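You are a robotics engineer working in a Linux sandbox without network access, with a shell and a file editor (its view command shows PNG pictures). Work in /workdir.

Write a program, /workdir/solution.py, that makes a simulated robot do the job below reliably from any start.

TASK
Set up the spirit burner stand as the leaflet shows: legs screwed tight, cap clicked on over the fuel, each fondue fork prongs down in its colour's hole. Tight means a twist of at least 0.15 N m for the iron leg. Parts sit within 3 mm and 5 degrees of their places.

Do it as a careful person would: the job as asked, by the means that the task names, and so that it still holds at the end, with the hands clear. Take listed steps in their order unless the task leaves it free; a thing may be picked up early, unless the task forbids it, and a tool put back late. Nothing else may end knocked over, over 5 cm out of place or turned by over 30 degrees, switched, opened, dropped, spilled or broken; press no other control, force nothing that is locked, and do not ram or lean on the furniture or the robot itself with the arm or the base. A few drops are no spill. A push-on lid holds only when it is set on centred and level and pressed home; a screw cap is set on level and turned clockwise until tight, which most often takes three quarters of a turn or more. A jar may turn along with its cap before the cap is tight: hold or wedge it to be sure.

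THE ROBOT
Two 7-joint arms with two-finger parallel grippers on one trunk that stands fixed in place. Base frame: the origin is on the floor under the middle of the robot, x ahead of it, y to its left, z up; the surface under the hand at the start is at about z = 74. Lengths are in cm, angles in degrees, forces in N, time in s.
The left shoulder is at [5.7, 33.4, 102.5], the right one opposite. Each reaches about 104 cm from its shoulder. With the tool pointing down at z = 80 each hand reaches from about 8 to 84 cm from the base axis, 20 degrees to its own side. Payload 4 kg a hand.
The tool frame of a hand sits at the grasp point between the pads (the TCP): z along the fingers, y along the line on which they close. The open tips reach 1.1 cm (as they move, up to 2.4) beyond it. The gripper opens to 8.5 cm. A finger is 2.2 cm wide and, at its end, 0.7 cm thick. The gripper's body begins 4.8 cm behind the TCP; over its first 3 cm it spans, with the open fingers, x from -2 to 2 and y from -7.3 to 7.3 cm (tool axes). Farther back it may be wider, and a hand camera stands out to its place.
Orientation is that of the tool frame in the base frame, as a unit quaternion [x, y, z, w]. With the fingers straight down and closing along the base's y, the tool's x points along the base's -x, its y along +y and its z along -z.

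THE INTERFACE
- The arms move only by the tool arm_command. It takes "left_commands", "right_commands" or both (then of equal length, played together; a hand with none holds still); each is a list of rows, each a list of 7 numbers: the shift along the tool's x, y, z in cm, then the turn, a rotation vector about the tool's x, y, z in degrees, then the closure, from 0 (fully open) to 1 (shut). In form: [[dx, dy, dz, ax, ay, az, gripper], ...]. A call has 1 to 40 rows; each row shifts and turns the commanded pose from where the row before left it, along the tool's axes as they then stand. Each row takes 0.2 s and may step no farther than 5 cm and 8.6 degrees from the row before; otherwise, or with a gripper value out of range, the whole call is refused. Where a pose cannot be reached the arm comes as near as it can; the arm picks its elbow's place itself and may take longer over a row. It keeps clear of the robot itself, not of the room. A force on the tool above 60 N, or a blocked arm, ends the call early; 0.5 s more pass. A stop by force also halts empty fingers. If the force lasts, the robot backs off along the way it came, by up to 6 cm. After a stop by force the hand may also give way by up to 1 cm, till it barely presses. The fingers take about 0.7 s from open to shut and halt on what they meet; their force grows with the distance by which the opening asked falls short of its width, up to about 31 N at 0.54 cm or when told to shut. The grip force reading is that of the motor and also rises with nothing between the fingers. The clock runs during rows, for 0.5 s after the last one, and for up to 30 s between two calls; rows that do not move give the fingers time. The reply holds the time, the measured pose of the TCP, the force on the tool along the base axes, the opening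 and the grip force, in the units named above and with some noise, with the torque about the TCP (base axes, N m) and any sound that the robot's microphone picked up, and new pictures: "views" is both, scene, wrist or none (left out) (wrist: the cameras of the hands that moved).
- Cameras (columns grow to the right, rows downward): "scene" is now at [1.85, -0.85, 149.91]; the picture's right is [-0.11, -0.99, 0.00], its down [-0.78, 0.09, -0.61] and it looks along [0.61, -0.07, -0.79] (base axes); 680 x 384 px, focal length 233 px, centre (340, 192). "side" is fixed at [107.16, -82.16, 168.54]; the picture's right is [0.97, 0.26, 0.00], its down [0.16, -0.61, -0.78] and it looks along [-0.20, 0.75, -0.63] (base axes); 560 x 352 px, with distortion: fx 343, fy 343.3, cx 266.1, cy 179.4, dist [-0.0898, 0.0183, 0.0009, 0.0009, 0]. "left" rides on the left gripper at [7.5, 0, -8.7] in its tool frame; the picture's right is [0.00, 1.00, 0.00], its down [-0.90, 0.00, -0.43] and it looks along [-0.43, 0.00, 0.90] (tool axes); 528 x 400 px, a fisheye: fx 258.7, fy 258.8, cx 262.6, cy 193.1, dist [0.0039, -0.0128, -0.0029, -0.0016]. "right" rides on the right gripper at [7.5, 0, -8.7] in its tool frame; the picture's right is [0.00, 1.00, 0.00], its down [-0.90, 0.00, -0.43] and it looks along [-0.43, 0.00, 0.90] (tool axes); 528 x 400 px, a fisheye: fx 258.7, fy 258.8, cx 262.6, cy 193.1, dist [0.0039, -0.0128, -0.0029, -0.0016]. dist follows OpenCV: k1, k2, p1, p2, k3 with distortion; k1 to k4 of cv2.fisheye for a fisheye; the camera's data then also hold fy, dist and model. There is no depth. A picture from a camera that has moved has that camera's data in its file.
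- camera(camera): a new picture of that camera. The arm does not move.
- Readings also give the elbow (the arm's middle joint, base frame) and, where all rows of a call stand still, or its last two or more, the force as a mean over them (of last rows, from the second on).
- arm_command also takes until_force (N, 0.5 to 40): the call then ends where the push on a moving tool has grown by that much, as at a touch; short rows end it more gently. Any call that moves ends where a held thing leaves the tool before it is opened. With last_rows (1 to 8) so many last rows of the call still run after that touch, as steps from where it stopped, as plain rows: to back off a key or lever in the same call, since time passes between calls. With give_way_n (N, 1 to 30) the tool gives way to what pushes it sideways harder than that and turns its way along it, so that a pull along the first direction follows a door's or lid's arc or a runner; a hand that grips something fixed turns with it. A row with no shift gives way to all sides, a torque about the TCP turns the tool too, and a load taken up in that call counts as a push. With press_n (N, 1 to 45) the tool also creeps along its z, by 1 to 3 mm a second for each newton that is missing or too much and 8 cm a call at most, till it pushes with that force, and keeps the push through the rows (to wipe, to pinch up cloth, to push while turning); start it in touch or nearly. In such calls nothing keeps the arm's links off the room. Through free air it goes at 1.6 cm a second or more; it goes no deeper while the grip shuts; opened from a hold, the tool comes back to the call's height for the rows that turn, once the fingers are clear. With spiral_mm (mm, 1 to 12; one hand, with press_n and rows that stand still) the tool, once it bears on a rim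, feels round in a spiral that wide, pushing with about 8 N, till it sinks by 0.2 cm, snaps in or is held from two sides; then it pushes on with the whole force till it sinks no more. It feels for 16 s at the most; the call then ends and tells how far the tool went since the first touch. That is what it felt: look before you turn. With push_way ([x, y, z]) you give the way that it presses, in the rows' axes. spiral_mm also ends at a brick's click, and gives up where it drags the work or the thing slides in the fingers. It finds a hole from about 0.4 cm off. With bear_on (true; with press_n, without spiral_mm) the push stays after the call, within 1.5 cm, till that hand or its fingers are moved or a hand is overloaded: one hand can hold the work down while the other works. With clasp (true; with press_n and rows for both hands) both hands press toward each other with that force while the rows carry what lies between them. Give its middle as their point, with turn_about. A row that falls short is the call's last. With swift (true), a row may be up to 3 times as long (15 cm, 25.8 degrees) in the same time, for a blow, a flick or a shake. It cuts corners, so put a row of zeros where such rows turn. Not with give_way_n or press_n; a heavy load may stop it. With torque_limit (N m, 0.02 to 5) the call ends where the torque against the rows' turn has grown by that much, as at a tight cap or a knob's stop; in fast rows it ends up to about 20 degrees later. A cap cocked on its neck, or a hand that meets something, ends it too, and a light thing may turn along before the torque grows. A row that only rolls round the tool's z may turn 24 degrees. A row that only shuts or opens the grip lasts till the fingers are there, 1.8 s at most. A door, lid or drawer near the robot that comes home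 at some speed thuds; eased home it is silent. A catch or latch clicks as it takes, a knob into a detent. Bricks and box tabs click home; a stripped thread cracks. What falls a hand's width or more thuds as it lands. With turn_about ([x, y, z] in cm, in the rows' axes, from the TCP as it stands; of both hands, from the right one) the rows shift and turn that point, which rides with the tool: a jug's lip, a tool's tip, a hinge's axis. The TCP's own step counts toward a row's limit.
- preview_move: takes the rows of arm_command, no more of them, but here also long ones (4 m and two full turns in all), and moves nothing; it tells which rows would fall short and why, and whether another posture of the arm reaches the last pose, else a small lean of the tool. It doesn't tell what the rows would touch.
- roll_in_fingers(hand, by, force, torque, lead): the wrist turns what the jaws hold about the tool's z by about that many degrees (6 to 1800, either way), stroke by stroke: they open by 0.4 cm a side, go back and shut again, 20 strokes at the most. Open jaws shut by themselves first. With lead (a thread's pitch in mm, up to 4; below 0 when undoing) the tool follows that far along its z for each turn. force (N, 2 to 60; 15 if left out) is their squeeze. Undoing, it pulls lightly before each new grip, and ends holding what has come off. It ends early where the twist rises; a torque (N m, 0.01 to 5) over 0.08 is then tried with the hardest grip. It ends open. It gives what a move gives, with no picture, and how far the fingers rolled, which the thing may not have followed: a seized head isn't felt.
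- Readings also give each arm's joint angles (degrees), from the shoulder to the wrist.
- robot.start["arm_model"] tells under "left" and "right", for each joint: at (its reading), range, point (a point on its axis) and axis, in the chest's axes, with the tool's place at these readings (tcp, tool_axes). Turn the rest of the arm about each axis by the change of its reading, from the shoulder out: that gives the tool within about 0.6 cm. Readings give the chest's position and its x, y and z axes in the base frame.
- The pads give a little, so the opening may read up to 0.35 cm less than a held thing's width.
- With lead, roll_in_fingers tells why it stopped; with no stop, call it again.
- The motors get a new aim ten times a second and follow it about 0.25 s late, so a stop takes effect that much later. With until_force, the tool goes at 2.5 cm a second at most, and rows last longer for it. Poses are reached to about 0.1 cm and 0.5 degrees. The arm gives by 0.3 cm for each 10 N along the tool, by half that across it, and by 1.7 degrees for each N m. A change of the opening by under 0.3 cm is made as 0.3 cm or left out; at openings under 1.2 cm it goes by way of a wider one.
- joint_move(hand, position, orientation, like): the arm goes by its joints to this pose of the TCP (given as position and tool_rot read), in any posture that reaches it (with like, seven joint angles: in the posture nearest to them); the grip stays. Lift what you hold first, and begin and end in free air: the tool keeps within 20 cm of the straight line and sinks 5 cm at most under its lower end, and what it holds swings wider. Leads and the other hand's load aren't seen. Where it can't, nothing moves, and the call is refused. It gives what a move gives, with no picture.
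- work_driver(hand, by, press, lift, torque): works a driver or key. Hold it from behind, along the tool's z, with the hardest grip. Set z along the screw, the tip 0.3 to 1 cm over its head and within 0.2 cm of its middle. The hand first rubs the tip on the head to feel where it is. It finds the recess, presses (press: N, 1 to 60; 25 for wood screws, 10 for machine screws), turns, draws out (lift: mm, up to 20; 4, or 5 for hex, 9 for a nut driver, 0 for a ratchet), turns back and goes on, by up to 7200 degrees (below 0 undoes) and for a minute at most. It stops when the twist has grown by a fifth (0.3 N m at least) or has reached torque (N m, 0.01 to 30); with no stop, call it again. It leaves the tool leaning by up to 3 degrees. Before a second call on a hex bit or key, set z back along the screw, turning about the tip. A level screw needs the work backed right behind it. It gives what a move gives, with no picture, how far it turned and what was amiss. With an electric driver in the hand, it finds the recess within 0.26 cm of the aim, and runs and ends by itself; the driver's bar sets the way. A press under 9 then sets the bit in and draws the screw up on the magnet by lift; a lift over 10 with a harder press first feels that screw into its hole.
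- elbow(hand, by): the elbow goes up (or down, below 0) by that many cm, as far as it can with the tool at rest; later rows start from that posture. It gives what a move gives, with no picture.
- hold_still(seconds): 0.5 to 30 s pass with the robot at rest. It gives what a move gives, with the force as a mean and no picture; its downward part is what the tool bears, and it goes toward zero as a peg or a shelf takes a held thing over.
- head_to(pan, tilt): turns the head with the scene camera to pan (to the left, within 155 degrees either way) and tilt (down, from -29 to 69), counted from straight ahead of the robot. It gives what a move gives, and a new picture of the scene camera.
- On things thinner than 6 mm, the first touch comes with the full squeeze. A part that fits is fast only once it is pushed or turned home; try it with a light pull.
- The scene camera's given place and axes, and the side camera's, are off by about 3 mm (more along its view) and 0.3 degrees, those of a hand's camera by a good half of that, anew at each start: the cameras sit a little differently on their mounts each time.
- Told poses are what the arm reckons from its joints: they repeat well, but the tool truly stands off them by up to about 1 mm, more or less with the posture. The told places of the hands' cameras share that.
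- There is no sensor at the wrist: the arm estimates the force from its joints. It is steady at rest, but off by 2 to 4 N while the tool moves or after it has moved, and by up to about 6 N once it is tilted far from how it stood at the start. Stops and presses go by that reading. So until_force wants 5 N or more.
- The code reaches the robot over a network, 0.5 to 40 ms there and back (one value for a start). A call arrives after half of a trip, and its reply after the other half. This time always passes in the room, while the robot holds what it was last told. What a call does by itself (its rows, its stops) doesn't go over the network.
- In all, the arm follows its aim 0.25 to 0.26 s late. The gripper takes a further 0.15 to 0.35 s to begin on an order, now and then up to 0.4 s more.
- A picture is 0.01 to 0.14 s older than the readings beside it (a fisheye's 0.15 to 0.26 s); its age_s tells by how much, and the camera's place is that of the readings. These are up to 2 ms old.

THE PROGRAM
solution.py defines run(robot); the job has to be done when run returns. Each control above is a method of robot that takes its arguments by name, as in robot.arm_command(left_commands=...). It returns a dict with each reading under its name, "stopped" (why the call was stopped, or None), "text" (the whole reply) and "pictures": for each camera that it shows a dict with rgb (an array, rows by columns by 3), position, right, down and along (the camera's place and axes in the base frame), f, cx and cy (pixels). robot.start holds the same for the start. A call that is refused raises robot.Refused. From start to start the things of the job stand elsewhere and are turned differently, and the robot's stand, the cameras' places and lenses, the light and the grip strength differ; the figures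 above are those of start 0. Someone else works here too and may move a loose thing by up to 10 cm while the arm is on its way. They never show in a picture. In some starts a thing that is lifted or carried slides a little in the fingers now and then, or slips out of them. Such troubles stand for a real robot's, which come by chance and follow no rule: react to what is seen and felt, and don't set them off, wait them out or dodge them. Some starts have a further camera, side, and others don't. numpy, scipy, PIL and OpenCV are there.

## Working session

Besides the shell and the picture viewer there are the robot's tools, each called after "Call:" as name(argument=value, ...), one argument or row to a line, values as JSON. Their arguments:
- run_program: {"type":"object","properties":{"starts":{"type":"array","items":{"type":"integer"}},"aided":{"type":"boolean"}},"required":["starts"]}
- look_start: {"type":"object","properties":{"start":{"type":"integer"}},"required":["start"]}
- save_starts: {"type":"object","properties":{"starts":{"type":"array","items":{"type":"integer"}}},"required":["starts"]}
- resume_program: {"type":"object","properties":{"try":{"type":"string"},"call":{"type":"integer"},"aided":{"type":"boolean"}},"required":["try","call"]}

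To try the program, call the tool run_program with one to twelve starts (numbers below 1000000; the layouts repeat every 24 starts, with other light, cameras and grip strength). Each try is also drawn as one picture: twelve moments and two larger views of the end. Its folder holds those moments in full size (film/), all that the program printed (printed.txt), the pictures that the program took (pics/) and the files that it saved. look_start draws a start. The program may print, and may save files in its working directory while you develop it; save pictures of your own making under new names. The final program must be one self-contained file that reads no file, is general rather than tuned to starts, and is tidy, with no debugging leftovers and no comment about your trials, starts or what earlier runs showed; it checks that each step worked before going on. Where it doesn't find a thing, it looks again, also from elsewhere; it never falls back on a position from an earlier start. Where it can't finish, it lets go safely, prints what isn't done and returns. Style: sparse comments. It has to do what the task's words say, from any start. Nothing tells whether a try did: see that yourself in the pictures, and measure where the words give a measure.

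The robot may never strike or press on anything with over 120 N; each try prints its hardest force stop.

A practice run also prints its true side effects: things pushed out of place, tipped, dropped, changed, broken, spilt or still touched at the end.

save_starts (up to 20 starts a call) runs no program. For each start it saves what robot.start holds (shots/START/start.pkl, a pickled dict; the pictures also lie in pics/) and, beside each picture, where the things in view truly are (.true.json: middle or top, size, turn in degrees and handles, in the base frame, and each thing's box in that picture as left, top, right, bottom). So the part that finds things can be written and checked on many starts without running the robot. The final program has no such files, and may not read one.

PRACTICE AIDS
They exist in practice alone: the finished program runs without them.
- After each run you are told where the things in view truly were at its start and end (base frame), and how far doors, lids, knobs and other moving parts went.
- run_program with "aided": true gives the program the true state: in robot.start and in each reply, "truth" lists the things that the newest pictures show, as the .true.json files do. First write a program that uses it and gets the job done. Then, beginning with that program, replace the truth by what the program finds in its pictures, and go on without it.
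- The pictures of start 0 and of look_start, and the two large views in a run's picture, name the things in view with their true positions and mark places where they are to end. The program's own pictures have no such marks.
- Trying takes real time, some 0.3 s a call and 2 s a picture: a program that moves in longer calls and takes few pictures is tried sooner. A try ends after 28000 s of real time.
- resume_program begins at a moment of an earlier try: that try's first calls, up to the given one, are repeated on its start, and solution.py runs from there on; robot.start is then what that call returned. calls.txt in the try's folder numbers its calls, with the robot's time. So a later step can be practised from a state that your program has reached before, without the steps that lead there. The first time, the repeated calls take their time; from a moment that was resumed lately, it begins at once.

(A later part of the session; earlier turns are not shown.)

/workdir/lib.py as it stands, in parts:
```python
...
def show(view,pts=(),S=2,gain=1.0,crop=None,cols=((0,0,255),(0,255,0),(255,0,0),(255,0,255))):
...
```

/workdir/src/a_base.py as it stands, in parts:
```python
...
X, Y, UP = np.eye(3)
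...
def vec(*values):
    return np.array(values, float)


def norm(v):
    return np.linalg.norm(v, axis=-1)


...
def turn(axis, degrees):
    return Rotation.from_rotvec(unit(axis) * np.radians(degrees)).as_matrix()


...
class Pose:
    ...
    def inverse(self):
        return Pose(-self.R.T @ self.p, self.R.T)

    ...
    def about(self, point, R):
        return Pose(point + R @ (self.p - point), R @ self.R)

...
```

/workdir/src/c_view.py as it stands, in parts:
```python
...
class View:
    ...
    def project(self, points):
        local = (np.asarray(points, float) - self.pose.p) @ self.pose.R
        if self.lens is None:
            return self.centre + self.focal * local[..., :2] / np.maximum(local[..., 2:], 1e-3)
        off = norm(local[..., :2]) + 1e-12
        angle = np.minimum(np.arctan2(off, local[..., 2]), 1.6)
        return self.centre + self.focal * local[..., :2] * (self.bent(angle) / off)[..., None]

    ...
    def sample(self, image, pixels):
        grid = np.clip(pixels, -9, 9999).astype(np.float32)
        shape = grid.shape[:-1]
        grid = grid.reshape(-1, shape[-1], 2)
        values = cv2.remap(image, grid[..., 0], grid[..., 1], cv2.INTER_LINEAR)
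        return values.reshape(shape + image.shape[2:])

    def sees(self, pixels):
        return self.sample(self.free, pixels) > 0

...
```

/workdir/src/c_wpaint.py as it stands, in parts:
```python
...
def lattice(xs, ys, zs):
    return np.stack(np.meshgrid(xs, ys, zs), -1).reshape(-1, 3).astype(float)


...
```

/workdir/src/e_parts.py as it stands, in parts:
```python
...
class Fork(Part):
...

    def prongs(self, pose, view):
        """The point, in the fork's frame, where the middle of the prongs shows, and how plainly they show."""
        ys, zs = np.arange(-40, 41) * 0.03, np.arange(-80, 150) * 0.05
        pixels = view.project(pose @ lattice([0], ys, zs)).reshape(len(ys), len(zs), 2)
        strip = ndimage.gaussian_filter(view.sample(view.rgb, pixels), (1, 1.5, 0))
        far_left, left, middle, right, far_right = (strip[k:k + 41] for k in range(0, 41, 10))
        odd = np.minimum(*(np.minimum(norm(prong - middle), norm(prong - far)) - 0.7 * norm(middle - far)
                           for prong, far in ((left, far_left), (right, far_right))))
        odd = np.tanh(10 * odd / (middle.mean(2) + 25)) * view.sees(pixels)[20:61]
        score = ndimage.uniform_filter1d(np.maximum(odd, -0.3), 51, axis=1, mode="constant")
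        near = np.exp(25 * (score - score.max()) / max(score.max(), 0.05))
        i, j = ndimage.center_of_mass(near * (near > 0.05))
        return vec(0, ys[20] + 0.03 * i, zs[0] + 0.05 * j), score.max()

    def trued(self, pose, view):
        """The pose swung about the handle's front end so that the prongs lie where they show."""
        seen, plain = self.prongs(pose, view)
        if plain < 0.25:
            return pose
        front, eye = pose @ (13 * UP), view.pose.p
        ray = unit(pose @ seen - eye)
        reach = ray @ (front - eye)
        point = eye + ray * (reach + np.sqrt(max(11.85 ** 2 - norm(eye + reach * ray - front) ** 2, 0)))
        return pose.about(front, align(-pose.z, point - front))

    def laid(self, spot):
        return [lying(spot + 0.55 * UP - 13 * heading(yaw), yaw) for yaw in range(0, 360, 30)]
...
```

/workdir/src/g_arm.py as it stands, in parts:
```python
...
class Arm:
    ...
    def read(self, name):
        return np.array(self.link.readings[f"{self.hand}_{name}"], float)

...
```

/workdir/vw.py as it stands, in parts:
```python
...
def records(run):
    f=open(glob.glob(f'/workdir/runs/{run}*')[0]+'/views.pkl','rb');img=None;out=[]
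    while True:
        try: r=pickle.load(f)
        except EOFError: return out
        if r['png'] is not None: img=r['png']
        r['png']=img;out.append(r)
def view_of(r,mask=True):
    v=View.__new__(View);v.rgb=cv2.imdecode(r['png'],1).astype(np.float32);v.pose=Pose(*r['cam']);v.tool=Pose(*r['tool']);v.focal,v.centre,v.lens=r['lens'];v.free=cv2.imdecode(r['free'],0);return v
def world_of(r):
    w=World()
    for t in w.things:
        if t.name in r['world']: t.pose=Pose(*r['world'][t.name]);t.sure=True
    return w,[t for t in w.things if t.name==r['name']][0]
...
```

View /workdir/v/a.png

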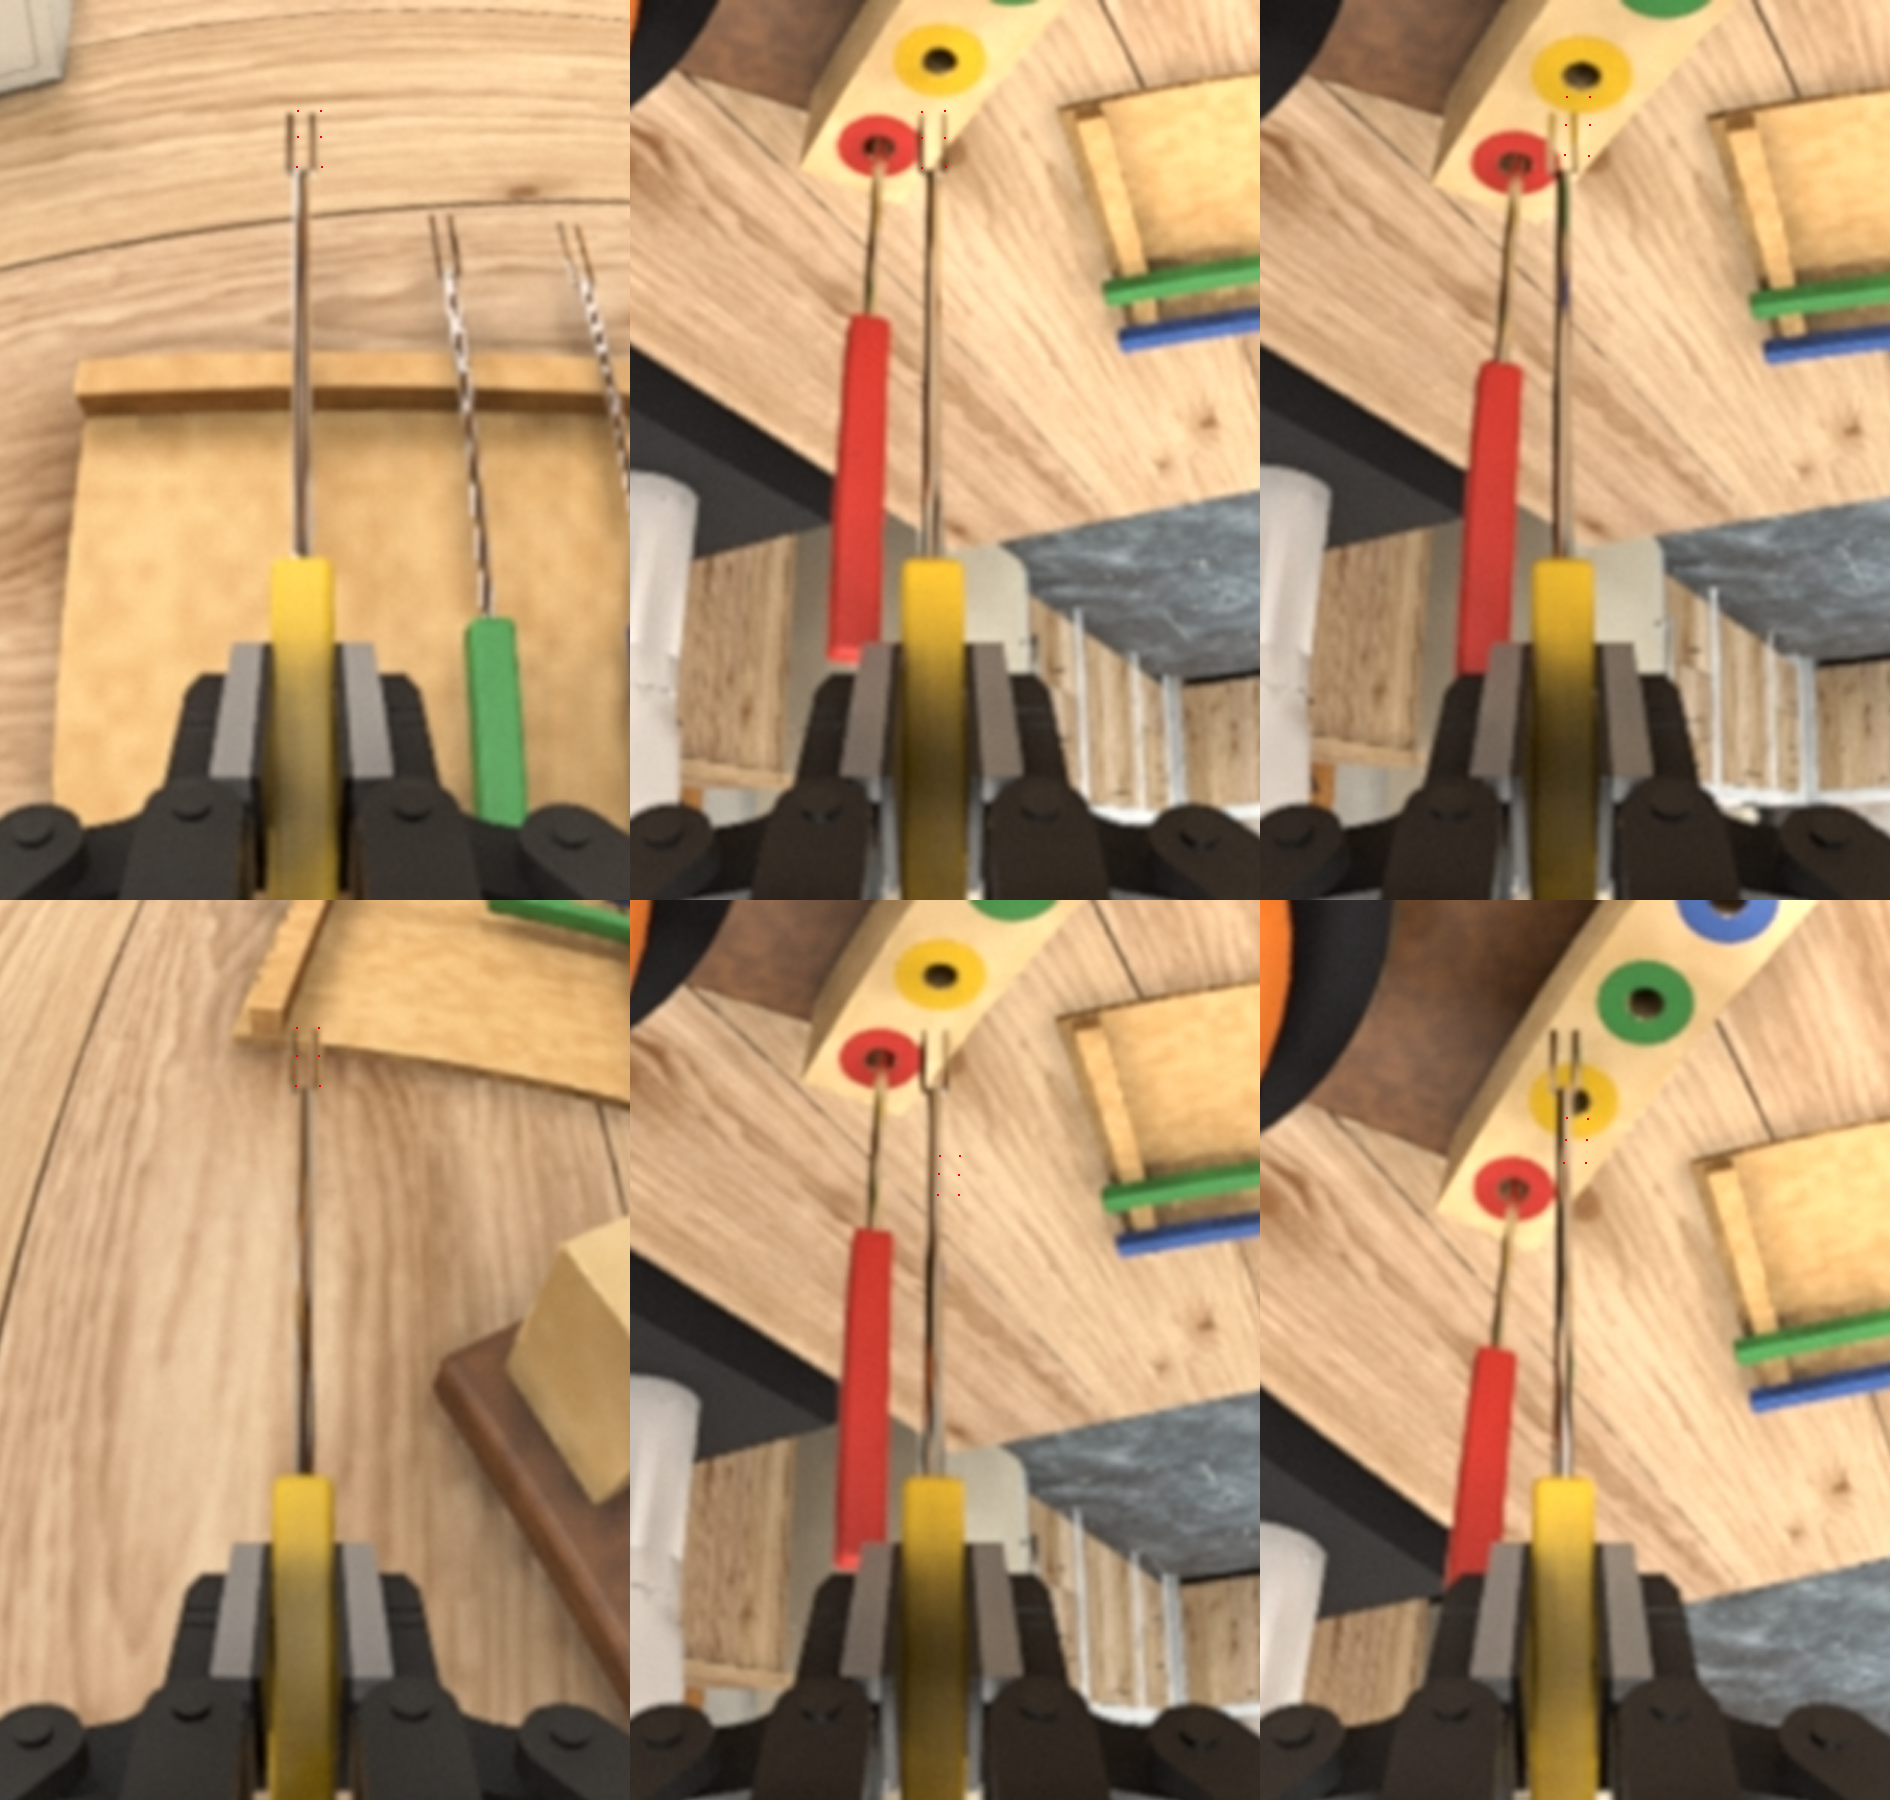

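```bash
cd /workdir && python - <<'EOF'
P='src/e_parts.py'
s=open(P).read()
a=s.index('    def prongs(self');b=s.index('        front, eye = pose @ (13')
s=s[:a]+'''    def prongs(self, pose, view):
        """The point, in the fork's frame, where the middle of the prongs shows, and how plainly they show."""
        ys, zs = np.arange(-30, 31) * 0.025, np.arange(-120, 220) * 0.05
        pixels = view.project(pose @ lattice([0], ys, zs)).reshape(len(ys), len(zs), 2)
        strip = ndimage.gaussian_filter(view.sample(view.rgb, pixels), (1, 1.5, 0))

        def line(at, aside):
            left, middle, right = (strip[24 + at + k:37 + at + k] for k in (-aside, 0, aside))
            odd = np.minimum(norm(middle - left), norm(middle - right)) - norm(left - right) / 3
            return np.tanh(10 * np.maximum(odd, 0) / (middle.mean(2) + 25)) * view.sees(pixels)[24:37]

        pair, shaft = (ndimage.uniform_filter1d(shown, 51, axis=1, mode="constant")
                       for shown in (np.sqrt(line(-12, 9) * line(12, 9)) + line(-12, 9) + line(12, 9),
                                     np.max([line(at, 15) for at in (-4, 0, 4)], 0)))
        score = pair / 3 + 0.4 * (np.roll(shaft, -51, 1) - shaft)
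        likely = score - 0.25 * np.tanh(((zs - 1.15) / 1.5) ** 2)
        near = np.exp(30 * (likely - likely.max()))
        i, j = ndimage.center_of_mass(near * (near > 0.1))
        return vec(0, ys[24] + 0.025 * i, zs[0] + 0.05 * j), score[round(i), round(j)]

    def trued(self, pose, view):
        """The pose swung about the handle's front end so that the prongs lie where they show."""
        seen, plain = self.prongs(pose, view)
        if plain < 0.25:
            return pose
'''+s[b:]
open(P,'w').write(s)
EOF
cat > t4.py <<'EOF'
from tune import *
for run in ('018','019'):
  seen=set();ref=None
  for r in vw.records(run):
    if 'fork' in r['name'] and r['n'] not in seen:
        seen.add(r['n']);w,t=vw.world_of(r);v=vw.view_of(r)
        if r['kind']=='locate': ref=None;continue
        if ref is None: ref=v.tool.inverse()@t.pose;print()
        p=v.tool@ref;s,pl=t.prongs(p,v);o=[]
        for a in(-5,4):
            q=p.about(p@(15.8*UP),turn(p.R[:,1],a));s2,_=t.prongs(q,v);o.append(norm(v.project((q@s2)[None])[0]-v.project((p@s)[None])[0]))
        print(r['n'],v.project((p@s)[None])[0].round(1),f'{pl:.2f}',int(max(o)),end=' | ')
EOF
python t4.py
```

```text
510 [260.6  28.5] 0.91 1 | 514 [260.1  28.3] 1.03 1 | 517 [260.7  29.3] 0.88 4 | 527 [261.1  28.7] 0.97 2 | 530 [260.9  28.1] 0.89 1 | 540 [260.5  26.4] 1.01 2 | 543 [260.8  27.2] 0.88 2 | 
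28 [260.7  31. ] 1.03 1 | 33 [260.3  30.6] 0.99 1 | 36 [260.4  31.4] 0.86 4 | 
71 [260.6  45.7] 1.04 4 | 76 [261.1  46.3] 0.55 18 | 79 [260.9  45.5] 1.03 4 | 88 [260.8  45.9] 0.67 6 | 91 [260.8  45.7] 0.76 14 | 99 [260.8  46.7] 0.89 3 | 102 [260.9  45.5] 0.77 13 | 114 [260.7  46.3] 0.77 6 | 
147 [261.3  52.5] 0.73 3 | 151 [260.7  51.8] 0.72 10 | 154 [260.8  51.9] 0.97 3 | 163 [260.8  51.4] 0.74 11 | 166 [261.4  51.9] 1.00 5 | 175 [260.8  52.8] 0.76 9 | 178 [261.   51.5] 0.76 8 | 190 [260.3  51.6] 0.61 15 | 
218 [264.2  80.9] 0.88 3 | 222 [260.9  49.7] 0.62 16 | 225 [260.7  49.7] 0.98 2 | 
260 [260.5  42.5] 1.02 1 | 265 [260.4  42.5] 0.95 1 | 268 [260.4  42.9] 0.83 8 | 
303 [260.6  42.2] 1.06 1 | 308 [260.7  42.3] 0.97 17 | 311 [260.8  42.9] 0.81 18 | 
```

```bash
cd /workdir && ls && wc -l src/*.py && cat mk.sh && cat dev_log.py
```

```text
base.py
cal0.py
dev_data.py
dev_log.py
exp1.py
exp_common.py
geo.py
gripS.pkl
lib.py
looks.pkl
lp.py
mk.sh
mont.py
pics
runs
shots
solution.py
src
start0
t1.py
t10.py
t11.py
t12.py
t2.py
t3.py
t4.py
t5.py
t6.py
t7.py
t8.py
t9.py
tr.py
tune.py
v
vw.py
  110 src/a_base.py
   65 src/b_arm.py
  204 src/c_view.py
   99 src/c_wpaint.py
  108 src/d_solid.py
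  406 src/e_parts.py
  160 src/f_plan.py
  162 src/g_arm.py
  121 src/h_sight.py
  201 src/i_choice.py
   73 src/j_finder.py
  123 src/k_handler.py
  206 src/l_job.py
    4 src/z_run.py
 2042 total
#!/bin/bash
# mk.sh [steps] [run call done]: with run, the world is rebuilt as logged before that call
cd /workdir; cat src/[a-y]_*.py > solution.py; echo -e "\n\nSTEPS = ${1:-12}" >> solution.py
if [ -n "$2" ]; then python - $2 $3 $4 >> solution.py <<'PY'
from vw import *
r=[r for r in records(sys.argv[1]) if r['n']<=int(sys.argv[2])][-1]
m=json.loads(json.dumps(start(0)['arm_model'],default=lambda a:np.asarray(a).tolist()))
print('RESUME =',dict(world={k:(v[0].tolist(),v[1].tolist()) for k,v in r['world'].items()},done=int(sys.argv[3]),model=m))
PY
else echo "RESUME = None" >> solution.py; fi
cat dev_log.py >> solution.py; python -c "import ast;ast.parse(open('solution.py').read())"


import pickle, time, traceback
np.set_printoptions(precision=2, suppress=True, linewidth=200)
LOG = open("log.txt", "w", buffering=1)
STATE = {}
def log(*a):
    print(f"[{STATE['link'].readings['clock']:.0f}s c{STATE.get('n', 0)}]", *a, file=LOG)
def wrap_method(cls, name, after=None, before=None):
    old = getattr(cls, name)
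    def new(self, *a, **k):
        if before: before(self, *a, **k)
        r = old(self, *a, **k)
        if after: after(self, r, *a, **k)
        return r
    setattr(cls, name, new)
def _call(self, r, control, **k):
    STATE["n"] = STATE.get("n", 0) + 1
    if control == "camera": STATE["pic"] = STATE["n"]
    if r.get("heard"): log("  heard", r["heard"], control)
    if r["stopped"] and "until_force" not in k: log("  stopped", control, r["stopped"])
    if "spiral_mm" in k: log("  spiral", [l for l in r["text"].split("\n") if "touch" in l or "sank" in l or "stopped" in l])
    if control == "camera" and "truth" in r: STATE["truth"] = r["truth"]
    if control == "roll_in_fingers":
        log("  roll", r[k["hand"] + "_position"], [l for l in r["text"].split("\n") if not l.startswith(("left", "right", "chest", "head p", "clock", "truth"))][:6])
wrap_method(Link, "call", _call)
_swing = Arm.swing
def swing(self, q):
    try: return _swing(self, q)
    except Failed as e:
        log("  SWING", e, self.joints, q, self.pose.p, self.planner.pose(q).p); raise
Arm.swing = swing
def _fit(self, f, thing, views, pose, slack, reaches, frame=None, skip=()):
    if frame is not None or skip:
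        log("    fit", thing.name, "hand" if frame is not None else "aim", f"{f.score:.2f}/{f.count}", f.shift, "sd", f.spread)
        keep(thing, views[-1], f, "fit")
wrap_method(Sight, "fit", _fit)
KEEP = open("views.pkl", "wb")
def keep(thing, v, f, kind):
    pickle.dump(dict(n=STATE["pic"], name=thing.name, kind=kind, cam=(v.pose.p, v.pose.R), tool=(v.tool.p, v.tool.R), pose=(f.pose.p, f.pose.R),
                     edges=f.edges[:, :3].astype(np.float32), found=getattr(f, "found", None), score=f.score, truth=STATE.get("truth"), free=cv2.imencode(".png", v.free)[1],
                     png=cv2.imencode(".png", v.rgb.astype(np.uint8))[1] if STATE.get("kept") != STATE["pic"] else None,
                     lens=(v.focal, v.centre, v.lens), world={t.name: (t.pose.p, t.pose.R) for t in STATE["job"].world.known()}), KEEP)
    STATE["kept"] = STATE["pic"]; KEEP.flush()
def _loc0(self, thing, view, reach=13): STATE["was"] = thing.pose
def _loc(self, ok, thing, view, reach=13):
    f = self.last
    log("  locate", thing.name, ok, f"{f.score:.2f}/{f.count}", "at", f.pose @ thing.pivot, "by", f.pose @ thing.pivot - STATE["was"] @ thing.pivot, f"{norm(STATE['was'].twist_to(f.pose)):.1f}deg")
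    keep(thing, view, f, "locate")
wrap_method(Sight, "locate", _loc, _loc0)
wrap_method(Sight, "survey", lambda s, r, v, *a, **k: log("survey unsure:", [(t.name, (t.pose @ t.pivot)[:2].round().tolist()) for t in s.world.things if not t.sure and t.pose is not None and t.outline], "missing:", [t.name for t in s.world.things if t.pose is None]))
wrap_method(Handler, "grasp", lambda s, r, part, plan: log("  grasped", plan.arm.opening), lambda s, part, plan: log("grasp", part.name, plan.arm.hand, f"cost {plan.cost:.1f} tilt {between((part.pose @ plan.grip).z, -UP):.0f}", "to", plan.goal.p))
wrap_method(Handler, "lower", lambda s, r, arm, pose, entry: log(f"  LOWERED {arm.load.part.name} {r:.2f}", "off", (arm.load.part.pose.p - pose.p)[:2], "F", arm.read("force")))
wrap_method(Job, "fit", lambda s, r, step: log("DONE", step.part.name, step.part.home.p, f"{step.part.home.yaw:.1f} lean {between(step.part.home.z, UP):.1f}"))
def _print(*a):
    log("!!", *a); _p(*a)
_p, print_ = print, _print
def run(robot):
    if RESUME: robot.start.setdefault("arm_model", RESUME["model"])
    job = STATE["job"] = Job(robot); STATE["link"] = job.link
    job.steps = job.steps[:STEPS]
    globals()["print"] = lambda *a, **k: _p(*a, **k) if k else _print(*a)
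    t = time.process_time()
    if RESUME:
        for th in job.world.things:
            if th.name in RESUME["world"]: th.pose, th.sure = Pose(*map(np.array, RESUME["world"][th.name])), True
        done = RESUME["done"]
        for st in job.steps[:done]: st.part.home = job.world.board.pose.inverse() @ st.part.pose
        job.world.cup.filled = done > 1; job.steps = job.steps[done:]
        STATE["n"] = 0; job.link.readings["arm_model"] = RESUME["model"]
    try: job.run()
    except Exception: print(traceback.format_exc()[-1200:])
    _p(f"end {job.link.readings['clock']:.0f} s, cpu {time.process_time() - t:.0f} s, calls {STATE['n']}")
```

```bash
cd /workdir && cat src/a_base.py src/b_arm.py src/c_view.py
```

```text
"""Sets up the spirit burner stand: cup, fuel, cap, legs, pot ring, caquelon, forks."""
import copy
import itertools

import cv2
import numpy as np
from scipy import ndimage
from scipy.sparse.csgraph import dijkstra
from scipy.spatial.transform import Rotation

X, Y, UP = np.eye(3)
DOWN = np.diag([-1.0, 1.0, -1.0])
HANDS = ("left", "right")
TABLE = 74.0


def vec(*values):
    return np.array(values, float)


def norm(v):
    return np.linalg.norm(v, axis=-1)


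def unit(v):
    v = np.asarray(v, float)
    return v / np.maximum(norm(v), 1e-9)[..., None]


def turn(axis, degrees):
    return Rotation.from_rotvec(unit(axis) * np.radians(degrees)).as_matrix()


def heading(degrees):
    a = np.radians(degrees)
    return np.stack([np.cos(a), np.sin(a), 0 * a], -1)


def bearing(v):
    return np.degrees(np.arctan2(v[1], v[0]))


def wrap(degrees, period=360.0):
    return (degrees + period / 2) % period - period / 2


def between(a, b):
    return np.degrees(np.arccos(np.clip(unit(a) @ unit(b), -1, 1)))


def at_height(p, z):
    return vec(p[0], p[1], z)


def align(a, b):
    """The shortest turn that takes direction a to direction b."""
    axis = np.cross(a, b)
    return turn(axis if norm(axis) > 1e-9 else np.cross(a, [0.6, 0.8, 0.01]), between(a, b))


class Pose:
    def __init__(self, p, R=np.eye(3)):
        self.p, self.R = np.array(p, float), np.array(R, float)

    def __matmul__(self, other):
        if isinstance(other, Pose):
            return Pose(self.p + self.R @ other.p, self.R @ other.R)
        return self.p + np.asarray(other, float) @ self.R.T

    def __add__(self, shift):
        return Pose(self.p + shift, self.R)

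    def inverse(self):
        return Pose(-self.R.T @ self.p, self.R.T)

    def back(self, distance):
        return self + -distance * self.z

    def about(self, point, R):
        return Pose(point + R @ (self.p - point), R @ self.R)

    def twist_to(self, other):
        return Rotation.from_matrix(self.R.T @ other.R).as_rotvec(degrees=True)

    def toward(self, other, part):
        R = Rotation.from_rotvec(self.twist_to(other) * part, degrees=True).as_matrix()
        return Pose(self.p + (other.p - self.p) * part, self.R @ R)

    @property
    def z(self):
        return self.R[:, 2]

    @property
    def yaw(self):
        return bearing(self.R[:, 0])


def flat(p, yaw=0.0):
    return Pose(p, turn(UP, yaw))


def tool_axes(yaw, tilt=0.0):
    """Fingers down, the camera looking toward yaw; tilt swings the fingers that way too."""
    return turn(UP, yaw) @ turn(Y, -tilt) @ DOWN


class Failed(Exception):
    pass


class Kinematics:
    """The arm's chain, reckoned from its straight posture."""

    def __init__(self, model, chest):
        self.low, self.high = np.array(model["range"], float).T
        self.axes = unit(model["axis"]) @ chest.R.T
        self.points = chest @ model["point"]
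        self.tcp = chest @ model["tcp"]
        self.tool = Rotation.from_matrix(chest.R @ np.array(model["tool_axes"]).T).as_matrix()
        points, axes, tcp, tool = self.forward(-np.array([model["at"]], float))
        self.points, self.axes, self.tcp, self.tool = points[0], axes[0], tcp[0], tool[0]
        self.wrist_in_tool = self.tool.T @ (self.points[5] - self.tcp)
        a, b = self.axes[4], self.axes[5]
        self.wrist_frame = np.array([unit(np.cross(b, a)), unit(np.cross(a, np.cross(b, a))), a]).T

    def chain(self, q):
        R = np.broadcast_to(np.eye(3), (len(q), 3, 3))
        t = np.zeros((len(q), 3))
        points, axes = [], []
        for j in range(q.shape[1]):
            points.append(t + R @ self.points[j])
            axes.append(R @ self.axes[j])
            R = R @ Rotation.from_rotvec(np.radians(q[:, j, None]) * self.axes[j]).as_matrix()
            t = points[-1] - R @ self.points[j]
        return np.stack(points, 1), np.stack(axes, 1), t, R

    def forward(self, q):
        points, axes, t, R = self.chain(q)
        return points, axes, t + R @ self.tcp, R @ self.tool

    def inverse(self, p, R, swivel, flip):
        """Joint angles for many poses at a given third joint and wrist side, and which exist."""
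        wrist = p + R @ self.wrist_in_tool
        d = wrist - self.points[1]
        upper, fore = norm(self.points[3] - self.points[1]), norm(self.points[5] - self.points[3])
        span = np.clip(norm(d), 20, upper + fore - 0.2)
        bend = np.arccos((span ** 2 - upper ** 2 - fore ** 2) / (2 * upper * fore))
        q = np.zeros((len(p), 4))
        q[:, 2], q[:, 3] = swivel, np.degrees(bend)
        _, _, t, F = self.chain(q)
        w = t + F @ self.points[5] - self.points[1]
        lean = np.arccos(np.clip(d[:, 2] / np.hypot(w[:, 0], w[:, 2]), -1, 1))
        q[:, 1] = np.degrees(lean - np.arctan2(w[:, 0], w[:, 2]))
        out = np.arctan2(w[:, 1], np.hypot(w[:, 0], w[:, 2]) * np.sin(lean))
        q[:, 0] = np.degrees(np.arctan2(d[:, 1], d[:, 0]) - out) * np.sign(self.axes[0, 2])
        free = [0, 1, 3]
        for _ in range(5):
            points, axes, t, F = self.chain(q)
            w = t + F @ self.points[5]
            miss = wrist - w
            J = np.cross(axes[:, free], w[:, None] - points[:, free])
            step = np.linalg.solve(J @ J.transpose(0, 2, 1) + 0.5 * np.eye(3), J @ miss[..., None])
            q[:, free] += np.clip(np.degrees(step[..., 0]), -10, 10)
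        M = self.wrist_frame.T @ F.transpose(0, 2, 1) @ R @ self.tool.T @ self.wrist_frame
        side = np.where(flip, -1.0, 1.0)
        rest = np.degrees([np.arctan2(side * M[:, 1, 2], side * M[:, 0, 2]),
                           side * np.arccos(np.clip(M[:, 2, 2], -1, 1)),
                           np.arctan2(side * M[:, 2, 1], -side * M[:, 2, 0])]).T
        q = wrap(np.c_[q, rest])
        return q, norm(miss) < 0.3

    def margin(self, q):
        return np.minimum(q - self.low, self.high - q)


MOUNT = Pose([7.505, 0, -8.74], np.array([[0, 1, 0], [-0.9028, 0, -0.43], [-0.43, 0, 0.9028]]).T)
MOUNT.R = Rotation.from_matrix(MOUNT.R).as_matrix()


def finger_tip(opening):
    """How far the finger tips reach beyond the TCP."""
    return np.interp(opening, [0, 1.7, 3.4, 5.1, 6.8, 8.5], [2.42, 2.42, 2.3, 2.06, 1.67, 1.1])


def box_edges(low, high, count=7):
    grid = np.array(list(itertools.product(np.linspace(0, 1, count), repeat=3)))
    grid = grid[((grid == 0) | (grid == 1)).sum(1) >= 2]
    return np.array(low) + grid * (np.array(high) - np.array(low))


class View:
    """One picture with its camera's geometry; a hand's view knows the tool's pose too."""

    def __init__(self, picture, mount=MOUNT, opening=None):
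        self.rgb = np.asarray(picture["rgb"], np.float32)[..., :3]
        axes = np.array([picture["right"], picture["down"], picture["along"]], float).T
        self.pose = Pose(picture["position"], Rotation.from_matrix(axes).as_matrix())
        self.focal = vec(picture["f"], picture.get("fy", picture["f"]))
        self.centre = vec(picture["cx"], picture["cy"])
        self.lens = picture["dist"] if picture.get("model") == "fisheye" else None
        self.free = np.zeros(self.rgb.shape[:2], np.uint8)
        self.free[2:-2, 2:-2] = 1
        self.tool = None
        if self.lens is not None:
            rows, columns = np.indices(self.free.shape)
            self.free[np.hypot(columns - self.centre[0], rows - self.centre[1]) > 262] = 0
            self.tool = self.pose @ MOUNT.inverse()
            self.pose = self.tool @ mount
            if opening is not None:
                self.hide_gripper(opening)

    def bent(self, angle):
        return angle * np.polyval([*self.lens[::-1], 1], angle * angle)

    def project(self, points):
        local = (np.asarray(points, float) - self.pose.p) @ self.pose.R
        if self.lens is None:
            return self.centre + self.focal * local[..., :2] / np.maximum(local[..., 2:], 1e-3)
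        off = norm(local[..., :2]) + 1e-12
        angle = np.minimum(np.arctan2(off, local[..., 2]), 1.6)
        return self.centre + self.focal * local[..., :2] * (self.bent(angle) / off)[..., None]

    def rays(self, pixels):
        off = (np.asarray(pixels, float) - self.centre) / self.focal
        if self.lens is None:
            return unit(np.concatenate([off, np.ones_like(off[..., :1])], -1)) @ self.pose.R.T
        angle = radius = norm(off)[..., None] + 1e-9
        for _ in range(8):
            angle = angle * radius / self.bent(angle)
        return np.concatenate([off / radius * np.sin(angle), np.cos(angle)], -1) @ self.pose.R.T

    def on_level(self, pixels, z):
        rays = self.rays(pixels)
        return self.pose.p + rays * (z - self.pose.p[2]) / np.minimum(rays[..., 2:], -1e-3)

    def sample(self, image, pixels):
        grid = np.clip(pixels, -9, 9999).astype(np.float32)
        shape = grid.shape[:-1]
        grid = grid.reshape(-1, shape[-1], 2)
        values = cv2.remap(image, grid[..., 0], grid[..., 1], cv2.INTER_LINEAR)
        return values.reshape(shape + image.shape[2:])

    def sees(self, pixels):
        return self.sample(self.free, pixels) > 0

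    def hide(self, points, border=3):
        hull = cv2.convexHull(np.round(self.project(points)).astype(np.int32).clip(-3000, 3000))
        cv2.fillConvexPoly(self.free, hull, 0)
        cv2.polylines(self.free, [hull], True, 0, 2 * border + 1)

    def hide_gripper(self, opening):
        half, tip = opening / 2, finger_tip(opening)
        root = box_edges([-1.95, 0.6, -8], [1.95, 2.0, -7.5])
        knuckle = box_edges([-1.95, half + 0.3, tip - 5.2], [1.95, half + 1.4, tip - 4.1])
        link = box_edges([-1.4, half + 1, tip - 5.6], [1.4, half + 3.2, tip - 4.2])
        parts = (box_edges([-1.1, half, tip - 3.8], [1.1, half + 0.8, tip]),
                 box_edges([-0.7, half + 0.5, tip - 4.5], [0.8, half + 1.5, tip - 0.9]),
                 np.r_[root, knuckle], np.r_[root + [0, 4.5, 0], link], np.r_[root, link],
                 box_edges([-1.7, 0, -8], [1.7, 2.6, -4.8]))
        for part, side in itertools.product(parts, (1, -1)):
            self.hide(self.tool @ (part * [1, side, 1]))


BRIGHT = vec(1, 1, 1) / 3
DARK = -BRIGHT


def edge(points, tangent, outward, tone):
    """Edge samples, one row each; a tone, or either of two, weighs the colours so that the inside is higher."""
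    return np.hstack(np.broadcast_arrays(np.asarray(points, float), tangent, outward, *np.resize(tone, (2, 3))))


def moved(edges, pose):
    return np.c_[pose @ edges[:, :3], edges[:, 3:6] @ pose.R.T, edges[:, 6:9] @ pose.R.T, edges[:, 9:]]


def segment(a, b, outward, tone, spacing=0.4):
    a, b = np.array(a, float), np.array(b, float)
    parts = np.linspace(0, 1, max(2, int(norm(b - a) / spacing) + 1))[:, None]
    return edge(a + parts * (b - a), unit(b - a), outward, tone)


def circle(radius, z, tone, centre=(0, 0), count=72, inward=False):
    out = heading(np.arange(count) * 360 / count)
    return edge(vec(*centre, z) + radius * out, np.cross(UP, out), -out if inward else out, tone)


def facing(edges, eye):
    """The cosine between each edge's outward way and the way to the eye."""
    return (unit(eye - edges[:, :3]) * edges[:, 6:9]).sum(1)


def wall(top, depth, eye):
    """The outline of a wall below its top edge: its foot where it faces the eye."""
    edges = top.copy()
    edges[facing(top, eye) > 0, 2] -= depth
    return edges


def wire(a, b, width, eye, spacing=0.3):
    """A thin shiny line, lighter or darker than what is behind it; it has no tone."""
    return segment(a, b, width * unit(np.cross(np.subtract(b, a), eye - np.array(a))), (0, 0, 0), spacing)


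def edge_profiles(view, edges, pose, reach):
    """How sharply the tone falls outward across each edge, within reach pixels of it."""
    points = pose @ edges[:, :3]
    pixels = view.project(points)
    along = unit(view.project(points + 0.01 * edges[:, 3:6] @ pose.R.T) - pixels)
    normal = along[:, ::-1] * [1, -1]
    out = 100 * (normal * (view.project(points + 0.01 * edges[:, 6:9] @ pose.R.T) - pixels)).sum(1)
    normal *= np.where(out < 0, -1, 1)[:, None]
    steps = np.arange(-reach - 3, reach + 3.1, 0.5)
    track = pixels[:, None] + steps[:, None] * normal[:, None]

    def across(track, along):
        return sum(view.sample(view.rgb, track + k * along[:, None]) for k in (-1, 0, 1)) / 3

    colours = across(track, along)
    tones = colours @ np.stack([edges[:, 9:12], edges[:, 12:15]], -1)
    fall = -5 * ndimage.gaussian_filter1d(tones, 1.6, axis=1, order=1, mode="nearest").min(2)
    thin = np.flatnonzero(~edges[:, 9:12].any(1))
    if len(thin):
        aside = (np.maximum(np.abs(out[thin]), 1.6)[:, None] * normal[thin])[:, None]
        left, right = (across(track[thin] + k * aside, along[thin]) for k in (1, -1))
        odd = np.minimum(norm(colours[thin] - left), norm(colours[thin] - right)) - norm(left - right) / 2
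        width = np.clip(np.median(np.abs(out[thin])) * 0.6, 1, 5)
        fall[thin] = ndimage.gaussian_filter1d(np.maximum(odd, 0), width, axis=1, mode="nearest")
    level = ndimage.uniform_filter1d(colours.mean(2), 11, axis=1)
    fall = fall / (level + 25) * view.sees(track)
    return pixels, normal, steps[6:-6], fall[:, 6:-6], view.sees(pixels)


def nudged(pose, x, frame):
    """The pose shifted (cm) and turned (degrees) along the axes of a frame and about its origin."""
    return pose.about(frame.p, Rotation.from_rotvec(frame.R @ x[3:6], degrees=True).as_matrix()) + frame.R @ x[:3]


class Fit:
    """Moves a model until its edges lie on those in the views; slack is the spread allowed in the frame."""

    def __init__(self, views, outline, pose, slack, reaches, frame, in_sight=None):
        spread = np.maximum(np.r_[slack, 0.2], 1e-5)
        x = np.zeros(7)
        self.pose, self.shift, self.spread = pose, x[:6], spread[:6]
        for reach in reaches:
            rows = [self.measure(view, outline, pose, x, frame, reach, in_sight) for view in views]
            J, miss, weight, self.edges = (np.concatenate(part) for part in zip(*rows))
            self.count = len(miss)
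            if self.count < 12:
                self.score = 0.0
                return
            step = np.zeros(7)
            for scale in np.geomspace(max(reach / 2, 0.6), max(reach / 6, 0.45), 7):
                w = weight / (1 + ((miss - J @ step) / scale) ** 2) ** 2
                H = J.T @ (J * w[:, None]) + np.diag(spread ** -2.0)
                step = np.linalg.solve(H, J.T @ (w * miss) - x / spread ** 2)
            x = x + step
            self.found = (np.abs(miss - J @ step) < 1.0) & (weight > 0.15)
            self.pose, self.score = nudged(pose, x, frame), self.found.mean()
            self.shift, self.spread = x[:6], np.sqrt(np.diag(np.linalg.inv(H)))[:6]

    @staticmethod
    def measure(view, outline, start, x, frame, reach, in_sight):
        pose = nudged(start, x, frame)
        edges = outline(pose.inverse() @ view.pose.p)
        pixels, normal, steps, fall, seen = edge_profiles(view, edges, pose, reach)
        if in_sight is not None:
            seen &= in_sight(pose @ edges[:, :3], view.pose.p)
        peaks = np.where((fall[:, 1:-1] >= fall[:, :-2]) & (fall[:, 1:-1] > fall[:, 2:]), fall[:, 1:-1], 0)
        best = 1 + np.argmax(peaks / (1 + (steps[1:-1] / reach) ** 2), 1)
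        row = np.arange(len(edges))
        a, b, c = fall[row, best - 1], fall[row, best], fall[row, best + 1]
        miss = steps[best] + np.clip(0.25 * (a - c) / np.minimum(a - 2 * b + c, -1e-9), -0.3, 0.3) - x[6]
        strength = np.maximum(peaks[row, best - 1], 0)
        J = [((view.project(nudged(start, x + 0.01 * d, frame) @ edges[:, :3]) - pixels) * normal).sum(1) * 100
             for d in np.eye(7)[:6]]
        weight = strength ** 2 / (strength ** 2 + 0.1 ** 2)
        return np.c_[np.array(J).T, np.ones(len(edges))][seen], miss[seen], weight[seen], edges[seen]
```

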